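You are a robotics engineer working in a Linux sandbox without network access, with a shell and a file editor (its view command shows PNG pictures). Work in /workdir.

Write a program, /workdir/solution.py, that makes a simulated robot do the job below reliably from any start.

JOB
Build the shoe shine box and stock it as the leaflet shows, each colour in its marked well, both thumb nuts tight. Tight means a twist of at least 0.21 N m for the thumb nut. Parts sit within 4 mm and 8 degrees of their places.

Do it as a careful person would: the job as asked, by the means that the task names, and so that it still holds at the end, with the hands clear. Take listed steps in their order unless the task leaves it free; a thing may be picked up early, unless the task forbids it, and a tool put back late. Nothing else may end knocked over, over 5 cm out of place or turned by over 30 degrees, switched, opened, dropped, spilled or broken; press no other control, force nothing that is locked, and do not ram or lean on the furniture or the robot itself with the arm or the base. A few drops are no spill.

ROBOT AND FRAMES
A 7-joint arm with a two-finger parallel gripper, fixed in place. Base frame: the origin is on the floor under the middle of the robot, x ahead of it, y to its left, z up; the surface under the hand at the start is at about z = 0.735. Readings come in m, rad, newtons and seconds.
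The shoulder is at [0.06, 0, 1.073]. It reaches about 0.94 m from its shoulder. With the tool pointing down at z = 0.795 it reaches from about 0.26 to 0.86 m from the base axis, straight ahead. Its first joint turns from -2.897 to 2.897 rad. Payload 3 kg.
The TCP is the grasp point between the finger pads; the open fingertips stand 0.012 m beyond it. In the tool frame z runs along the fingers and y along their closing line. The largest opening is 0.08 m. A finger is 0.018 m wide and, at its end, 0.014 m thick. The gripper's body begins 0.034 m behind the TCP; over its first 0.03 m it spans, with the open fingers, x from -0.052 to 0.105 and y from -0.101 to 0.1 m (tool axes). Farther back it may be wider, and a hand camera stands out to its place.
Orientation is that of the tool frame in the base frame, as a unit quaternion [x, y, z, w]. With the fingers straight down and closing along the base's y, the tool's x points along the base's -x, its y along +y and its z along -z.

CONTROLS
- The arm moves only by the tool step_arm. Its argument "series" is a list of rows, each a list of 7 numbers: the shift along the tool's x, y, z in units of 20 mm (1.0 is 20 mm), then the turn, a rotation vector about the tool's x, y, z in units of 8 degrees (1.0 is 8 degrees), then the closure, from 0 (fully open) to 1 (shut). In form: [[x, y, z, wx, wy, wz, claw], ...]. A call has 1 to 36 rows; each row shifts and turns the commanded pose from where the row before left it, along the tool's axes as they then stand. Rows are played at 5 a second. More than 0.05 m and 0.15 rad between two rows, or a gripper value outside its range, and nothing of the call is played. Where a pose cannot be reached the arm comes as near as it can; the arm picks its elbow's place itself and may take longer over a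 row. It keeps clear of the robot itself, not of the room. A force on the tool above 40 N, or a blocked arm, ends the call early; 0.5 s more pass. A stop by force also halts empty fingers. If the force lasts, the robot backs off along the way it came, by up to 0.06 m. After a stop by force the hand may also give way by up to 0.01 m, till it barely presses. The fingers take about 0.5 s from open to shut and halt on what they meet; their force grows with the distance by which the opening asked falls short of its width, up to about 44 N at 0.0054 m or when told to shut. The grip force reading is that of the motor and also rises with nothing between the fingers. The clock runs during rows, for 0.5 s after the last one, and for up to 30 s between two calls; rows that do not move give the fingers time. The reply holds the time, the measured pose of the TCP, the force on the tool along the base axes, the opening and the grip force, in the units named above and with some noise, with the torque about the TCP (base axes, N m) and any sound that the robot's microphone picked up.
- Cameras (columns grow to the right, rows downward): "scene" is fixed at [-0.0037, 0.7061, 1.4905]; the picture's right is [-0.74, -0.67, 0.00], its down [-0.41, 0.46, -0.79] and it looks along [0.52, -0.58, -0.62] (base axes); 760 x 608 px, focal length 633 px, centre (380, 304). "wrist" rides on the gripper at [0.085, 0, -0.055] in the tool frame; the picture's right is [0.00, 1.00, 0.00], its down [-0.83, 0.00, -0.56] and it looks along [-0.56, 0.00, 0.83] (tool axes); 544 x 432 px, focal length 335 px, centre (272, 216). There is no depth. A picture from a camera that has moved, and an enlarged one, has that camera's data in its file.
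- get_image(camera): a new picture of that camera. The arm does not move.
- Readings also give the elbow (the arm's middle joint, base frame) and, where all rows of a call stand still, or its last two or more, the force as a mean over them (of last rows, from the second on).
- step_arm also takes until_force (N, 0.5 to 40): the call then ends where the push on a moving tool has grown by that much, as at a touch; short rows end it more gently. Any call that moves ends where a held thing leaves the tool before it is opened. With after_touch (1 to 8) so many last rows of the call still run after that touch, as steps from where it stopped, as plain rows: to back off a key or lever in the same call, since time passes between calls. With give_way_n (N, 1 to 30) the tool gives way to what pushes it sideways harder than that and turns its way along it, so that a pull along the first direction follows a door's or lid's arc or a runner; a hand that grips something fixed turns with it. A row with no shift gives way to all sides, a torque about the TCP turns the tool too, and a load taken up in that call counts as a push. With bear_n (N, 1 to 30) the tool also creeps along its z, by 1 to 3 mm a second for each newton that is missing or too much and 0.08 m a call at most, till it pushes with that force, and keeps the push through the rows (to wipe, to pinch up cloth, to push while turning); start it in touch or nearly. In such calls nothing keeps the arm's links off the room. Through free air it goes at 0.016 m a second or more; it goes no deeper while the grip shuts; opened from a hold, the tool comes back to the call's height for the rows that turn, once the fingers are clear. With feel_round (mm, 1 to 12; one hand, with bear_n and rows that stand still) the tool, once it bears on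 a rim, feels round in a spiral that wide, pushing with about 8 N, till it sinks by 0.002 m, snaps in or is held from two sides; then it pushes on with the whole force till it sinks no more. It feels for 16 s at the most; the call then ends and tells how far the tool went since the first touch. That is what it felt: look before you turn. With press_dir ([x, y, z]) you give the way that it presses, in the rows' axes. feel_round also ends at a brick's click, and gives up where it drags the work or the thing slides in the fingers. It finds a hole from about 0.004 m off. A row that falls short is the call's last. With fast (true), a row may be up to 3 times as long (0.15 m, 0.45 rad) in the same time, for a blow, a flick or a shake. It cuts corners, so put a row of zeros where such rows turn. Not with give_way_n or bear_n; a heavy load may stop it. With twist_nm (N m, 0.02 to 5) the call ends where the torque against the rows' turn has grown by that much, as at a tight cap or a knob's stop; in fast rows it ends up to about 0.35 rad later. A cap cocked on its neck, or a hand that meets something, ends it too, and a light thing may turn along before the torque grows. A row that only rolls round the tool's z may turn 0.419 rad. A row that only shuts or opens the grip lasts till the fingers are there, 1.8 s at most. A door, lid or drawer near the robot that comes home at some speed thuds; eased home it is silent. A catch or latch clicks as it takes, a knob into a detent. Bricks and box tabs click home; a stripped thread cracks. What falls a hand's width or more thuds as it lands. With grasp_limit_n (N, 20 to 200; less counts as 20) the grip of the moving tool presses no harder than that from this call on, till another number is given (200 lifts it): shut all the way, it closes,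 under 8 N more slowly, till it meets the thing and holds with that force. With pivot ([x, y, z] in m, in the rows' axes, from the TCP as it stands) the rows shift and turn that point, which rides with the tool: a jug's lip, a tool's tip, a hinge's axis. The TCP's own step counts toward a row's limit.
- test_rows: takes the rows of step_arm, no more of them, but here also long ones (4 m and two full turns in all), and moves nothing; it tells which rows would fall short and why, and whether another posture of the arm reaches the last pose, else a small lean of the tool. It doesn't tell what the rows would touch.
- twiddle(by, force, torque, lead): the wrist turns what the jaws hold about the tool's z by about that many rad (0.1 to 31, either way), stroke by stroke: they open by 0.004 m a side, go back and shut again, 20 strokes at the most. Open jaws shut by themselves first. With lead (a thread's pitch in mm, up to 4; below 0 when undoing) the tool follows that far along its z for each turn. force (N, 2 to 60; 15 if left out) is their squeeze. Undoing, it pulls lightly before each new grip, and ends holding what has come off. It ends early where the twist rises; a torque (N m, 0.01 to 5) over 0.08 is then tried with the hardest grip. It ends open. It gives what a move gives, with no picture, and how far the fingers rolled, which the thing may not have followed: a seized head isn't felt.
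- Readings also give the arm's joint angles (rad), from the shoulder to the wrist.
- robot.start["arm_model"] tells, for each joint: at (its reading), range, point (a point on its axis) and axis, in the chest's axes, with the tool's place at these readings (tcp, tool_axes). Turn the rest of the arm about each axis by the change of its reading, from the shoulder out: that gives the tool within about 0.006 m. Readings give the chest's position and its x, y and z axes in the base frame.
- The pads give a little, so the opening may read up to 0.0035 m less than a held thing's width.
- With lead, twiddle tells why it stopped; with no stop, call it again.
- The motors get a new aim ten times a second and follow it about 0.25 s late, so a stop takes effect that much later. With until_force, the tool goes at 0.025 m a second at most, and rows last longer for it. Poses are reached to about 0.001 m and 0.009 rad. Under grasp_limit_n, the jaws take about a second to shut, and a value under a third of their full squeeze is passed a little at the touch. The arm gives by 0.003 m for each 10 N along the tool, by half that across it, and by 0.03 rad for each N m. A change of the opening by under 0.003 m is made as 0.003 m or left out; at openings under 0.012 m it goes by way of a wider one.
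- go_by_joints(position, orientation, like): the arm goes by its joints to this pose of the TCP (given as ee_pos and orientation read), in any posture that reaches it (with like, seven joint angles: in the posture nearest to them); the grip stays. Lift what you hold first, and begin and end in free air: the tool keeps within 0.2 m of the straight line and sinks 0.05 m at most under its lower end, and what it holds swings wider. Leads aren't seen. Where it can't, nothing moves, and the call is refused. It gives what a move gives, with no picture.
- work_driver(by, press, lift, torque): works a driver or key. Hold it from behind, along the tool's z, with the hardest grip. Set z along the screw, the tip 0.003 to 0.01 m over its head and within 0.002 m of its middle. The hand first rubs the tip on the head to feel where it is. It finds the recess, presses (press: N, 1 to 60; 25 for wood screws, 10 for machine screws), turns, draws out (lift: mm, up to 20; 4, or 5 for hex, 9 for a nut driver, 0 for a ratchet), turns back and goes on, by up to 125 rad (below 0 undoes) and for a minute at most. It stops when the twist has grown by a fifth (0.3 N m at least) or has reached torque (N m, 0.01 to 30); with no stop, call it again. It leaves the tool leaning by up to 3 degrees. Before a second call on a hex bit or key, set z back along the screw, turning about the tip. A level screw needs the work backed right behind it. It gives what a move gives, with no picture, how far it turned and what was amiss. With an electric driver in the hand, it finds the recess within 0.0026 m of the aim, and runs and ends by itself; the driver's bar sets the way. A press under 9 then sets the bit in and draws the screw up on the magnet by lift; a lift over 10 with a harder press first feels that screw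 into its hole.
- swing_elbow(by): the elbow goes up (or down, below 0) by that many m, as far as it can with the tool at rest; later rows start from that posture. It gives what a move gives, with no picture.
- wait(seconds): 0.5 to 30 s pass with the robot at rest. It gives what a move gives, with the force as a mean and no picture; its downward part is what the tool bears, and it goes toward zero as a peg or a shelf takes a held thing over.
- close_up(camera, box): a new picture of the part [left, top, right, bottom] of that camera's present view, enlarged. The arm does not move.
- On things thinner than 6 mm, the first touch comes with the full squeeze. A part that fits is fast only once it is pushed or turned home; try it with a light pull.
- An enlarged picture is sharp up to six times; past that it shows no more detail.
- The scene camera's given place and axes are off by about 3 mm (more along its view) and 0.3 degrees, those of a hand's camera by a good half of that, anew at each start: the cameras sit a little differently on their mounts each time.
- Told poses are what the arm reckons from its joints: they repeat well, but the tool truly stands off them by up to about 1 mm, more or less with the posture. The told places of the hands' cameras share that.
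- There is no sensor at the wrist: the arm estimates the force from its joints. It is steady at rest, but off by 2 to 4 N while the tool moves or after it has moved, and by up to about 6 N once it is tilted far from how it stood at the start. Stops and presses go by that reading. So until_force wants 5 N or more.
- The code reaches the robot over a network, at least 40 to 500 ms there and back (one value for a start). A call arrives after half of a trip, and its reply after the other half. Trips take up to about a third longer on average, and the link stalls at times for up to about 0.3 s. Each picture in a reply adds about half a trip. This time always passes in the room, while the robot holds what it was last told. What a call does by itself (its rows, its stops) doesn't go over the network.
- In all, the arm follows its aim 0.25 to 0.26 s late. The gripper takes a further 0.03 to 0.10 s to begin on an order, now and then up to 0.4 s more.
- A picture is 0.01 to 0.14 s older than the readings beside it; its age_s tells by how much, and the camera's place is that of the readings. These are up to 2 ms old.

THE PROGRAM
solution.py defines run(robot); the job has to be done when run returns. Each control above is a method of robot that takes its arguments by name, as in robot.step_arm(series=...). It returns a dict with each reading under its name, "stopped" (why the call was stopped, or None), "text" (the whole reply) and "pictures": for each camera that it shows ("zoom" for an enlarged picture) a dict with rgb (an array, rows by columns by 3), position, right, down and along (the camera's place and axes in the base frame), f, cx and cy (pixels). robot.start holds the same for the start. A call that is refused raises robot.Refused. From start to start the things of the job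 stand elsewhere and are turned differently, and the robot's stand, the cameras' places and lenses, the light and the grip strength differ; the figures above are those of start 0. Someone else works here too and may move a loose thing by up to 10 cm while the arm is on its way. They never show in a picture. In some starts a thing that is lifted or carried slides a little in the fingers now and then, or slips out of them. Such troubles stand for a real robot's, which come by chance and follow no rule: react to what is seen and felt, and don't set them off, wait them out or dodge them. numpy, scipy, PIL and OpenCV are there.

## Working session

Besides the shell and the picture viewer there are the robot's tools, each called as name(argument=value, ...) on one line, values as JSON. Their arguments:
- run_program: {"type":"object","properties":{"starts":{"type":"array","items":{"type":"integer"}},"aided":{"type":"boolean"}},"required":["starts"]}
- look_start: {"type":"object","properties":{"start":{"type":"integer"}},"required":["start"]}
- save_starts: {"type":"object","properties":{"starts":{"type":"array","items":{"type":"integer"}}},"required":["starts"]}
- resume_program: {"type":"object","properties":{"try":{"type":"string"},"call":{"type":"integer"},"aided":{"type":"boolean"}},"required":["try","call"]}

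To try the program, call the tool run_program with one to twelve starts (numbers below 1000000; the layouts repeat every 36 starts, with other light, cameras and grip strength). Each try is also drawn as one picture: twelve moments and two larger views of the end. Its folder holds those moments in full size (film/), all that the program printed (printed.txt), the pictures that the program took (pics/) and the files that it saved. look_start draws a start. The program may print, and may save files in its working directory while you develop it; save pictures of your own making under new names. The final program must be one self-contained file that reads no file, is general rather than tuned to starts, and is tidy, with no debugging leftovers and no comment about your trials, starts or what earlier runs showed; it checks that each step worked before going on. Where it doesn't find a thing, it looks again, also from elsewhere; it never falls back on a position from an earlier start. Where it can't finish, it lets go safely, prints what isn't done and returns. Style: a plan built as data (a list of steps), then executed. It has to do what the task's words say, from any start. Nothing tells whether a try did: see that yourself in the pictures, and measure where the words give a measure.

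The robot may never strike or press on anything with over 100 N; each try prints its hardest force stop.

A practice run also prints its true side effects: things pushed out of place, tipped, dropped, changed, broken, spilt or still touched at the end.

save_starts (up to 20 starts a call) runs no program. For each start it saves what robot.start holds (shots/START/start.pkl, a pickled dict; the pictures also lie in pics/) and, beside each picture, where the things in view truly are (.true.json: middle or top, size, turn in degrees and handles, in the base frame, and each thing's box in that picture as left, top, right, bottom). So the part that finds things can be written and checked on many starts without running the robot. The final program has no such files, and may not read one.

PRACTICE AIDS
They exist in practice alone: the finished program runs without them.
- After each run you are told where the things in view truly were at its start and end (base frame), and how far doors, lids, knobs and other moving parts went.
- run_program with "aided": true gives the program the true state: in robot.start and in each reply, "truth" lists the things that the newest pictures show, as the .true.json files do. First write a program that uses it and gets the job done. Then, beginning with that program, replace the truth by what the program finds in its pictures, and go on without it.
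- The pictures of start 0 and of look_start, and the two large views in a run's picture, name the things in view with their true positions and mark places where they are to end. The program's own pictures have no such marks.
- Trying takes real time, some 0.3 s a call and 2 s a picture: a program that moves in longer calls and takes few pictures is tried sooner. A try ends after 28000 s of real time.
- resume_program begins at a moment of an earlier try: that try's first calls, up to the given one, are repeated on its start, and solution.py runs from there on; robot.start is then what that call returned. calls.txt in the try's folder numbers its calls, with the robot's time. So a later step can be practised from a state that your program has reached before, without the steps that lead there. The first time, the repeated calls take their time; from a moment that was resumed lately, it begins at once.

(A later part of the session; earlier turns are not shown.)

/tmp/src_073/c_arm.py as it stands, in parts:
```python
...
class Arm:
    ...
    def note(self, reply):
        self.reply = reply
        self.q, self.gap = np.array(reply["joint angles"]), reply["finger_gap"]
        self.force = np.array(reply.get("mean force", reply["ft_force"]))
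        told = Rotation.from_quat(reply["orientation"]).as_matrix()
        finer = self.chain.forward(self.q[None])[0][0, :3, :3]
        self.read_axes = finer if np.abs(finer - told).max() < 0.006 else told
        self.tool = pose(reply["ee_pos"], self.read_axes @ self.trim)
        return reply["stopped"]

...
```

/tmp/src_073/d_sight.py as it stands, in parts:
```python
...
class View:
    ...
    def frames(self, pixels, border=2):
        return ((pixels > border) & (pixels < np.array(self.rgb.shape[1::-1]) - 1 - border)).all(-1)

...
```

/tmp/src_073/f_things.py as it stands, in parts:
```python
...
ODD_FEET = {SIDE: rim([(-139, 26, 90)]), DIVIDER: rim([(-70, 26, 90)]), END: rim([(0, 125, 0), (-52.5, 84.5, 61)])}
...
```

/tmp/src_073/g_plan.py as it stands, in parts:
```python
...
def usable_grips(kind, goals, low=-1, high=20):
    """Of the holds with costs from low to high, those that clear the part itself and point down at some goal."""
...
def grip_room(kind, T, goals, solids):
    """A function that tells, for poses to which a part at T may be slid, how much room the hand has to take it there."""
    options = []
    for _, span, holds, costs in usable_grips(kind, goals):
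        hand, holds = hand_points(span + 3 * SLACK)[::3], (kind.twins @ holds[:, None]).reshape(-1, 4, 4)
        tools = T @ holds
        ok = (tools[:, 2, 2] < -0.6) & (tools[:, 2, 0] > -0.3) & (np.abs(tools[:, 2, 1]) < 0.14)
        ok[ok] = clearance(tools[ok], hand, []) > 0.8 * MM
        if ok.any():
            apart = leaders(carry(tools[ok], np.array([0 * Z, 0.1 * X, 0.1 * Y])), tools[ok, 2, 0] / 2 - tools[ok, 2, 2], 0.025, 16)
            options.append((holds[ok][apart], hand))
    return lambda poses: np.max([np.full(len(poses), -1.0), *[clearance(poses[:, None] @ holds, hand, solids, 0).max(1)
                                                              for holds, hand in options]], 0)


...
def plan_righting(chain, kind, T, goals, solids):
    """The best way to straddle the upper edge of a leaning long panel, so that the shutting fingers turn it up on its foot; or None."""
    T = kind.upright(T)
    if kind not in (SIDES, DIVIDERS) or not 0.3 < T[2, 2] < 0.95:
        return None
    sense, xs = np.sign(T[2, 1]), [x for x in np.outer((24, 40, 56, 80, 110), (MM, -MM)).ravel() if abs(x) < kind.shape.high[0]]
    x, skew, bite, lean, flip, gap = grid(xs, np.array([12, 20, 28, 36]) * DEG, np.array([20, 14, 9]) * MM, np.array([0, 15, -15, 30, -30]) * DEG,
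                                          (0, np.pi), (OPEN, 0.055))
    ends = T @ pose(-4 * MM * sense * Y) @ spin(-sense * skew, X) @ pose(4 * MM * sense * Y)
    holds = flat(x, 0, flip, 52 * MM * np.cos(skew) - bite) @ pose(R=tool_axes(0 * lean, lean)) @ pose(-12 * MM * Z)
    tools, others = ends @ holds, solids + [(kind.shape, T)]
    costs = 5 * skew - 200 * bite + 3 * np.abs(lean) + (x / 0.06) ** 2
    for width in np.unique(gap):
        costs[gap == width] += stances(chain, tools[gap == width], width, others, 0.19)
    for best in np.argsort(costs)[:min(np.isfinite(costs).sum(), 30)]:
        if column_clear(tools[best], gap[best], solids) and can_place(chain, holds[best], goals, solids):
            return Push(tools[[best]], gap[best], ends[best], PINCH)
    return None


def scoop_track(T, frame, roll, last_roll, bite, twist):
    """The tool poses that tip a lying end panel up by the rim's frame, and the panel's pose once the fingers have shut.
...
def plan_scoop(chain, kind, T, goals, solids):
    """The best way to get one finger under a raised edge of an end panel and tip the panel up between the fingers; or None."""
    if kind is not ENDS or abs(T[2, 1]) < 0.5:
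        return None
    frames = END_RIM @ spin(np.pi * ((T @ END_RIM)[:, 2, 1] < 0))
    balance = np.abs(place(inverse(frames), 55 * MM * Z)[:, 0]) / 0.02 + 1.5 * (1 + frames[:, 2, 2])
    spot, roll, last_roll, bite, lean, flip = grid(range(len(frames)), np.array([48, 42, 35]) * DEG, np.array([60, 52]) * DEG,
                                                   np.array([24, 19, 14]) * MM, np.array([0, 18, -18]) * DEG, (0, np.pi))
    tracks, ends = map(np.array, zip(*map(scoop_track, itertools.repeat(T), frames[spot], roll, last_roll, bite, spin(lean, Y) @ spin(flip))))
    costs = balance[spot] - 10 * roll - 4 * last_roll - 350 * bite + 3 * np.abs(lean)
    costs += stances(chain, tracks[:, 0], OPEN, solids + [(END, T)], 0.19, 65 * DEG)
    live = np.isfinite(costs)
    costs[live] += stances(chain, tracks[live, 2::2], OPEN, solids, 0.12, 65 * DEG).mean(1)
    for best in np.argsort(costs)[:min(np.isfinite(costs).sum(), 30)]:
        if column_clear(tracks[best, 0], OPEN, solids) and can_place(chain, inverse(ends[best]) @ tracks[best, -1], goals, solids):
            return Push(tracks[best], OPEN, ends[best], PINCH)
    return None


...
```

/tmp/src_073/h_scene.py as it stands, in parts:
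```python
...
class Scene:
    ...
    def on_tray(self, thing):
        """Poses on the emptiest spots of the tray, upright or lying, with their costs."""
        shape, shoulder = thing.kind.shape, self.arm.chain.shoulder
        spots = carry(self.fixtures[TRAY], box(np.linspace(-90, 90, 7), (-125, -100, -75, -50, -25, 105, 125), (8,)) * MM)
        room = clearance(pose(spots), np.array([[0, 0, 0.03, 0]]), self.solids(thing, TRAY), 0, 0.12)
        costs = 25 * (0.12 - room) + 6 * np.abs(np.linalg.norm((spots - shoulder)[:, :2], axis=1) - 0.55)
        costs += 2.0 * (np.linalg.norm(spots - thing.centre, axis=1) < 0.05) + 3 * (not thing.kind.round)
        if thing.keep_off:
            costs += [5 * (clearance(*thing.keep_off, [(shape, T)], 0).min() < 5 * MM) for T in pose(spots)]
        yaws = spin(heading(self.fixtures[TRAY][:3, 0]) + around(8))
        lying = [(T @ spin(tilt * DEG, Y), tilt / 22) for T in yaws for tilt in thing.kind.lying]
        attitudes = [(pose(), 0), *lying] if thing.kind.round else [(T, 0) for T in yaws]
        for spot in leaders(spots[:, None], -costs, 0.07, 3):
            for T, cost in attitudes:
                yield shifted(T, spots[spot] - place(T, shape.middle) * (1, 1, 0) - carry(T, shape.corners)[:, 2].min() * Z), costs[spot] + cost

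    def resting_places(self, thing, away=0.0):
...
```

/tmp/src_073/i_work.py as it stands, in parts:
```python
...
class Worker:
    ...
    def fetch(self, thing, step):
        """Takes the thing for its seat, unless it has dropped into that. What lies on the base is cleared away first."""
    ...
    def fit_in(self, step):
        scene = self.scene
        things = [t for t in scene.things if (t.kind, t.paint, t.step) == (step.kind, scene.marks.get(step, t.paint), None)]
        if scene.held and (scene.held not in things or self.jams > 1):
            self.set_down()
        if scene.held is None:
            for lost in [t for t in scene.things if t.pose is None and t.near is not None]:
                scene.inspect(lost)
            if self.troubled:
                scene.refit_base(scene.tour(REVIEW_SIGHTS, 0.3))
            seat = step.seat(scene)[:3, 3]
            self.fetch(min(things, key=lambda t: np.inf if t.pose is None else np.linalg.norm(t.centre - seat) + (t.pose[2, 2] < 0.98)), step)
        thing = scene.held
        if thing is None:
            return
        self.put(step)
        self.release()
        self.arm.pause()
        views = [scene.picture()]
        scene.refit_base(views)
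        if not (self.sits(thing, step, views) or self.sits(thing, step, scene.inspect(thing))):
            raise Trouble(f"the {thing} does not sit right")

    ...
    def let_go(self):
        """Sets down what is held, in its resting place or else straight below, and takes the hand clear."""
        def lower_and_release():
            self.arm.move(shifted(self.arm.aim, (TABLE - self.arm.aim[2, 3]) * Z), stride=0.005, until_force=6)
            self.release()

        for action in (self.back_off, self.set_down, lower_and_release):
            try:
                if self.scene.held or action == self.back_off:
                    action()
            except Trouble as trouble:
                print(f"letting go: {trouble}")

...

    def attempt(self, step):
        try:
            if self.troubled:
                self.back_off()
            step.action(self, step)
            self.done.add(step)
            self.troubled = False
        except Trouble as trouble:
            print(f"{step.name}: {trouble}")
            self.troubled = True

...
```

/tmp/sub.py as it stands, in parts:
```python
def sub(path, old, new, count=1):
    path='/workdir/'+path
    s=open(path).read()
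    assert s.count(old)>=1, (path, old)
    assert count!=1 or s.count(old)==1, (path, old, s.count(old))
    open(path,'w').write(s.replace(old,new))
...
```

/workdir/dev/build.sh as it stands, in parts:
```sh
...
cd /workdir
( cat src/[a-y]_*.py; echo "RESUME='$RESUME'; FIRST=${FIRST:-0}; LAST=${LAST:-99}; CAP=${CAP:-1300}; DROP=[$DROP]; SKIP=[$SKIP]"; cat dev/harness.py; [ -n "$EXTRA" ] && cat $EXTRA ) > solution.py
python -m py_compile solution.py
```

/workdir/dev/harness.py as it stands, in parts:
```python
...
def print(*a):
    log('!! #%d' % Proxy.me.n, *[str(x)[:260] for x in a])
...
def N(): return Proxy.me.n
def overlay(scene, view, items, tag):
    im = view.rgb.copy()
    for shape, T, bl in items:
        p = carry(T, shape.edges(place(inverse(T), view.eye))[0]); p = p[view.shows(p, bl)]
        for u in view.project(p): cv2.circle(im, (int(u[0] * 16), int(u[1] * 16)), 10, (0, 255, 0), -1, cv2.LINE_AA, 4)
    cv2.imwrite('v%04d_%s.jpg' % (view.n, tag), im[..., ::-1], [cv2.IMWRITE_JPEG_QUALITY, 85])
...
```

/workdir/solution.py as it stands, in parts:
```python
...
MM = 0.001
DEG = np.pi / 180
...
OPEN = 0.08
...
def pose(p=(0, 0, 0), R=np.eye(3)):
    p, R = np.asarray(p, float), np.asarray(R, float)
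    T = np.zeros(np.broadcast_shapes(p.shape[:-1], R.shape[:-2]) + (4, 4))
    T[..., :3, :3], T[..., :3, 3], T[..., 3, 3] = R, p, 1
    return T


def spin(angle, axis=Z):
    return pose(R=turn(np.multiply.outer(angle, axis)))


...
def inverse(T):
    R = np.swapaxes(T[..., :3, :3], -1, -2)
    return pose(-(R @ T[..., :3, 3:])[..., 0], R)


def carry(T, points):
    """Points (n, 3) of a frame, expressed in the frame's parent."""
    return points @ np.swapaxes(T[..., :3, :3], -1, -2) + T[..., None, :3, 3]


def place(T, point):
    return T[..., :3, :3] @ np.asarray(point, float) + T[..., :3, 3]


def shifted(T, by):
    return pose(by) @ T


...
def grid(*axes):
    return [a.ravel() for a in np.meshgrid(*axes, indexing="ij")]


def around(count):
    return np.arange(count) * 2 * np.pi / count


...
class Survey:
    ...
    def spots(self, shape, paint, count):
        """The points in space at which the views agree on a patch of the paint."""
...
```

```bash
cd /workdir && sed -n 1,30p src/a_head.py; cat src/y_job.py src/z_run.py; sed -n 175,260p src/f_things.py
```

```text
"""Builds and stocks the shoe shine box in the order of its leaflet.

Every thing is a known shape whose pose is fitted to the hand camera's pictures. Grasps are chosen by sampling
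and checked for reach and clearance; a part is aligned by eye just above its place and then set down by touch.
Lengths are in metres, angles in radians, poses are 4 x 4 matrices in the base frame.
"""
import itertools
from collections import Counter, namedtuple
from dataclasses import dataclass, field

import cv2
import numpy as np
from scipy.optimize import linear_sum_assignment
from scipy.spatial import ConvexHull
from scipy.spatial.transform import Rotation

MM = 0.001
DEG = np.pi / 180
TABLE = 0.735
OPEN = 0.08
X, Y, Z = np.eye(3)


class Trouble(Exception):
    """A step did not go as meant; it may be tried again."""


# ---------------------------------------------------------------------------------------------- geometry

def unit(v):


# ---------------------------------------------------------------------------------------------- the job

@dataclass(eq=False)
class Step:
    """An action, the kind of part for it, its seat as a function of the scene, and the spot that shows which paint goes there."""
    name: str
    action: object
    kind: Kind = None
    seat: object = None
    mark: np.ndarray = None

    def goals(self, scene):
        return Goals(self.seat(scene) @ spin(around(self.kind.spins)), 0, self.kind.drops, self.kind.grips)


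def at(x, y, z, degrees=0):
    return lambda scene: scene.base @ flat(x * MM, y * MM, degrees * DEG, z * MM)


def dot(x, y, z, radius):
    return ring(radius, z, x, y, 8) * MM


STOCK = {TINS: ["black", "brown", "cream"], BOTTLES: ["blue", "white"], DAUBERS: ["black", "brown", "cream"], SIDES: ["red"] * 2,
         DIVIDERS: ["yellow"], ENDS: ["green"] * 2, RESTS: ["black"], NUTS: ["yellow"] * 2}

PLAN = [
    Step("finding the base and the parts", Worker.look_round),
    *[Step("a tin into its well", Worker.fit_in, TINS, at(x, y, 28), dot(x, y, 28, 7)) for x, y in TIN_WELLS],
    *[Step("a bottle into its well", Worker.fit_in, BOTTLES, at(x, y, 14), dot(x + 26, y, 30.3, 1.5)) for x, y in BOTTLE_WELLS],
    *[Step("a dauber into its well", Worker.fit_in, DAUBERS, at(x, y, 14), dot(x + 16, y, 30.3, 1.5)) for x, y in DAUBER_WELLS],
    Step("checking the stock", Worker.review),
    Step("the far side panel, cleats inward", Worker.fit_in, SIDES, at(0, 75.1, 14, 180)),
    Step("the near side panel, cleats inward", Worker.fit_in, SIDES, at(0, -75.1, 14)),
    Step("the divider between the cleats", Worker.fit_in, DIVIDERS, at(0, 0, 14, 90)),
    *[Step("an end panel into its slots", Worker.fit_in, ENDS, at(x, 0, 14, 90)) for x in (145.15, -145.15)],
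    Step("checking the walls", Worker.review),
    Step("the foot rest onto the studs", Worker.fit_in, RESTS, at(0, 0, 139)),
    *[step for x, y in STUDS for step in (Step("a thumb nut onto its stud", Worker.fit_in, NUTS, at(x, y, 151 + THREAD / MM)),
                                          Step("a thumb nut tight", Worker.tighten, NUTS, at(x, y, 151)))],
    Step("the first nut still tight", Worker.tighten, NUTS, at(*STUDS[0], 151)),
    Step("the hand clear", Worker.withdraw),
]


def run(robot):
    things = [Thing(kind, paint) for kind, paints in STOCK.items() for paint in paints]
    Worker(Scene(Arm(robot), things)).carry_out(PLAN)
    step: object = None
    guesses: list = field(default_factory=list)
    misses: list = field(default_factory=list)
    rests: tuple = ()
    keep_off: tuple = ()

    @property
    def solid(self):
        return self.kind.shape, self.pose

    @property
    def centre(self):
        return place(self.pose, self.kind.shape.middle)

    def __str__(self):
        return f"{self.paint} {self.kind.name}"


Find = namedtuple("Find", "merit kind paint pose")


def overlap(shape, T, others):
    """The share of the shape's core that lies inside any of the others (shape, pose)."""
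    points = carry(T, shape.skin[::3] - 3.5 * MM * shape.normals[::3])
    return max([np.mean(other.distance(carry(inverse(U), points)) < 0) for other, U in others], default=0)


def in_rack(shape, rack):
    """The poses in which the rack holds a part of this shape."""
    spots = [(x * MM, y * MM, -10 * MM) for panel, x, y, _ in SLOTS if panel is shape] + [(0, 0, 0)] * (shape is REST)
    return (rack @ pose(np.reshape(spots, (-1, 1, 3))) @ spin(around(2))).reshape(-1, 4, 4)


def on_end_in_rack(shape, rack):
    """The poses in which one pair of the rack's jaws holds a panel on an edge that isn't its foot."""
    spots = np.array([(x + side * out, y, -10) for _, x, y, out in SLOTS for side in (1, -1)]) * MM
    return (rack @ pose(spots[:, None, None]) @ spin(around(2))[:, None] @ inverse(ODD_FEET[shape])).reshape(-1, 4, 4) if shape in ODD_FEET else []


def candidates(survey, thing, known, hints):
    """Rough poses for the thing in the survey, each with its likeness and its look. Till it is lost, two looks will do."""
    kind, spots = thing.kind, {}
    for look in kind.looks[:2 if thing.near is None else None]:
        paint = look.paint or thing.paint
        if paint not in spots:
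            spots[paint] = survey.spots(kind.shape, paint, 40)
            for shape, T in known:
                points = carry(inverse(T), spots[paint])
                if shape is LEAFLET:
                    spots[paint] = spots[paint][~np.all([shape.hides(place(inverse(T), v.eye), points, 3 * MM) for v in survey.views], 0)]
                elif shape is not BASE:
                    spots[paint] = spots[paint][shape.distance(points) > MM]
        if len(spots[paint]):
            yield from zip(*survey.by_paint(look, paint, spots[paint][:14], 3 + (kind is SIDES), hints), itertools.repeat(look))
            if kind.panel:
                yield from zip(*survey.by_cover(kind.plate, paint, spots[paint][:8], 3, known), itertools.repeat(look))


def finds(survey, thing, known, hints):
    """What may be this thing in the survey, apart from the known things (shape, pose).

    Places where it was missed, and those far from where it was lost, count less.
    """
    kind = thing.kind
    for T, likeness, look in candidates(survey, thing, known, hints):
        if likeness > 0.2 and overlap(kind.shape, T, known) < 0.55:
            leeway = kind.leeway(4, 1 if abs(T[2, 2]) > 0.9999 else 6)
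            best = max((fit(kind.shape, U, survey.views, leeway, reaches=(4, 3, 2)) for U in kind.lookalikes(T)), key=lambda f: f.quality)
            centre = place(best.pose, kind.shape.middle)
            doubt = 0.2 * min(sum(np.linalg.norm(miss - centre) < 0.03 for miss in thing.misses), 2)
            doubt += 0 if thing.near is None else np.clip(np.linalg.norm((centre - thing.near)[:2]) - 0.15, 0, 0.3)
            share = survey.share(look.shape, best.pose, look.paint or thing.paint)
            yield Find(likeness + best.quality + 0.5 * share - doubt, kind, thing.paint, best.pose)


def identify(survey, wanted, known, hints):
    """Gives poses to those of the wanted things that the survey shows, the most evident first. Hints gives likely poses for a kind."""
    taken, sorts = [], {(thing.kind, thing.paint): thing for thing in wanted}.values()
    found = [find for thing in sorts for find in finds(survey, thing, known, hints(thing.kind))]
    for merit, kind, paint, T in sorted(found, key=lambda f: -f.merit):
        thing = next((t for t in wanted if t.pose is None and (t.kind, t.paint) == (kind, paint)), None)
        evident = thing and merit > 0.9 - 0.05 * min(len(thing.misses), 4)
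        if evident and overlap(kind.shape, T, known) < 0.55 and overlap(kind.shape, T, taken) < 0.05:
            thing.pose = T
            taken.append((kind.shape, T))
```

```bash
cd /workdir && python - <<'E'
import sys; sys.path.insert(0,'/tmp')
from sub import *
sub('src/f_things.py','''    return (rack @ pose(spots[:, None, None]) @ spin(around(2))[:, None] @ inverse(ODD_FEET[shape])).reshape(-1, 4, 4) if shape in ODD_FEET else []
''','''    jaws = rack @ pose(spots[:, None, None]) @ spin(around(2))[:, None]
    return (jaws @ inverse(ODD_FEET[shape])).reshape(-1, 4, 4) if shape in ODD_FEET else []
''')
sub('src/g_plan.py','''    x, skew, bite, lean, flip, gap = grid(xs, np.array([12, 20, 28, 36]) * DEG, np.array([20, 14, 9]) * MM, np.array([0, 15, -15, 30, -30]) * DEG,
                                          (0, np.pi), (OPEN, 0.055))''','''    x, skew, bite, lean, flip, gap = grid(xs, np.array([12, 20, 28, 36]) * DEG, np.array([20, 14, 9]) * MM,
                                          np.array([0, 15, -15, 30, -30]) * DEG, (0, np.pi), (OPEN, 0.055))''')
sub('src/g_plan.py','''    tracks, ends = map(np.array, zip(*map(scoop_track, itertools.repeat(T), frames[spot], roll, last_roll, bite, spin(lean, Y) @ spin(flip))))
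''','''    ways = zip(frames[spot], roll, last_roll, bite, spin(lean, Y) @ spin(flip))
    tracks, ends = map(np.array, zip(*(scoop_track(T, *way) for way in ways)))
''')
sub('src/g_plan.py','''    for _, span, holds, costs in usable_grips(kind, goals):
        hand, holds''','''    for _, span, holds, _ in usable_grips(kind, goals):
        hand, holds''')
sub('src/h_scene.py','''                yield shifted(T, spots[spot] - place(T, shape.middle) * (1, 1, 0) - carry(T, shape.corners)[:, 2].min() * Z), costs[spot] + cost
''','''                underside = np.append(place(T, shape.middle)[:2], carry(T, shape.corners)[:, 2].min())
                yield shifted(T, spots[spot] - underside), costs[spot] + cost
''')
sub('src/i_work.py','''            seat = step.seat(scene)[:3, 3]
            self.fetch(min(things, key=lambda t: np.inf if t.pose is None else np.linalg.norm(t.centre - seat) + (t.pose[2, 2] < 0.98)), step)
''','''            seat = step.seat(scene)[:3, 3]
            efforts = [np.inf if t.pose is None else np.linalg.norm(t.centre - seat) + (t.pose[2, 2] < 0.98) for t in things]
            self.fetch(things[np.argmin(efforts)], step)
''')
sub('src/i_work.py','''            except Trouble as trouble:
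                print(f"letting go: {trouble}")''','''            except Exception as trouble:
                print(f"letting go: {trouble}")''')
sub('src/i_work.py','''    def attempt(self, step):
        try:''','''    def attempt(self, step):
        """Whatever goes wrong in a step, the hand is freed and the step is left to be tried again."""
        try:''')
sub('src/i_work.py','''        except Trouble as trouble:
            print(f"{step.name}: {trouble}")''','''        except Exception as trouble:
            print(f"{step.name}: {trouble}")''')
sub('src/c_arm.py','''        self.force = np.array(reply.get("mean force", reply["ft_force"]))
''','')
s=open('dev/harness.py').read()
s=s.replace("def overlay(scene","Arm.force = property(lambda a: np.array(a.reply.get('mean force', a.reply['ft_force'])))\ndef overlay(scene",1)
open('dev/harness.py','w').write(s)
E
cat src/*.py > solution.py && python -m py_compile solution.py && awk 'length>140' solution.py | wc -l; grep -n "open(\|pickle\|truth\|import " solution.py; cat src/d_sight.py | head -80
```

```text
0
7:import itertools
8:from collections import Counter, namedtuple
9:from dataclasses import dataclass, field
11:import cv2
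12:import numpy as np
13:from scipy.optimize import linear_sum_assignment
14:from scipy.spatial import ConvexHull
15:from scipy.spatial.transform import Rotation


# ---------------------------------------------------------------------------------------------- seeing

def hand_pieces(tool, gap):
    """The hand as shapes with their poses."""
    return [(PALM, tool), *[(FINGER, tool @ spin(side) @ pose(gap / 2 * Y)) for side in (0, np.pi)]]


def camera_pose(picture):
    axes = np.transpose([picture[name] for name in ("right", "down", "along")])
    return pose(picture["position"], Rotation.from_matrix(axes).as_matrix())


class View:
    """One picture of the hand camera, which rides on the tool at the pose lens."""

    def __init__(self, picture, tool, gap, lens):
        self.rgb, self.tool, self.gap, self.pose = picture["rgb"], tool, gap, tool @ lens
        self.f, self.centre = picture["f"], np.array([picture["cx"], picture["cy"]]) - 0.5
        self.blurs = {}

    @property
    def eye(self):
        return self.pose[:3, 3]

    def blurred(self, sigma):
        sigma = 0.7 * 1.2 ** np.round(np.log(np.clip(sigma / 0.7, 1, 4)) / np.log(1.2))
        if sigma not in self.blurs:
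            self.blurs = {**dict(list(self.blurs.items())[-1:]), sigma: cv2.GaussianBlur(self.rgb.astype(np.float32), (0, 0), sigma)}
        return self.blurs[sigma]

    def project(self, points):
        lens = np.array([[self.f, 0, self.centre[0]], [0, self.f, self.centre[1]], Z]) @ inverse(self.pose)[:3]
        local = lens[:, :3].astype(points.dtype) @ points.reshape(-1, 3).T + lens[:, 3:].astype(points.dtype)
        return np.stack(local[:2] / np.maximum(local[2], MM), -1).reshape(points.shape[:-1] + (2,))

    def frames(self, pixels, border=2):
        return ((pixels > border) & (pixels < np.array(self.rgb.shape[1::-1]) - 1 - border)).all(-1)

    def shows(self, points, blockers=()):
        """Which points lie in the picture, with neither the hand nor a blocker (shape, pose) in front."""
        seen = self.frames(self.project(points))
        for margin, pieces in ((1.5 * MM, hand_pieces(self.tool, self.gap)), (0.7 * MM, blockers)):
            for shape, T in pieces:
                seen[seen] = ~shape.hides(place(inverse(T), self.eye), carry(inverse(T), points[seen]), margin)
        return seen


def sample(image, pixels):
    """The image's values at pixels (rows, columns, 2)."""
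    return cv2.remap(image, pixels.astype(np.float32), None, cv2.INTER_LINEAR, borderMode=cv2.BORDER_REPLICATE)


def sample_many(image, pixels):
    return np.concatenate([sample(image, pixels[first:first + 30000]) for first in range(0, len(pixels), 30000)])


Marks = namedtuple("Marks", "points across pixel offsets strengths")


def edge_marks(view, shape, T, blockers, reach):
    """For each visible edge point of the shape, the colour steps that the picture has within reach across the edge."""
    points, directions, printed = shape.edges(place(inverse(T), view.eye))
    points, directions = carry(T, points), directions @ T[:3, :3].T
    seen = view.shows(points, blockers) & (np.linalg.norm(np.cross(unit(points - view.eye), directions), axis=1) > 0.25)
    points, directions, printed = points[seen], directions[seen], printed[seen]
    if len(points) == 0:
        return Marks(points, points, np.zeros(0), np.zeros((0, 31)), np.zeros((0, 31)))
    across = unit(np.cross(points - view.eye, directions))
    pixels = view.project(points)
    sideways, along = [(view.project(points + 0.1 * MM * way) - pixels) / (0.1 * MM) for way in (across, directions)]
    pixel = 1 / np.linalg.norm(sideways, axis=1)
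    stride = np.maximum(reach / 16, 0.6 * pixel)[:, None]
    steps = np.arange(-18, 19)
    track = pixels[:, None] + (steps * stride)[..., None] * sideways[:, None]
    image = view.blurred(np.median(stride[:, 0] / pixel))
    colours = np.mean([sample(image, track + k * unit(along)[:, None]) for k in (-2.4, -1.2, 0, 1.2, 2.4)], 0)
    slope, ridge = colours[:, 3:-1] - colours[:, 1:-3], colours[:, 2:-2] - (colours[:, 4:] + colours[:, :-4]) / 2
    change = np.linalg.norm(np.where(printed[:, None, None], ridge, slope), axis=2)
```

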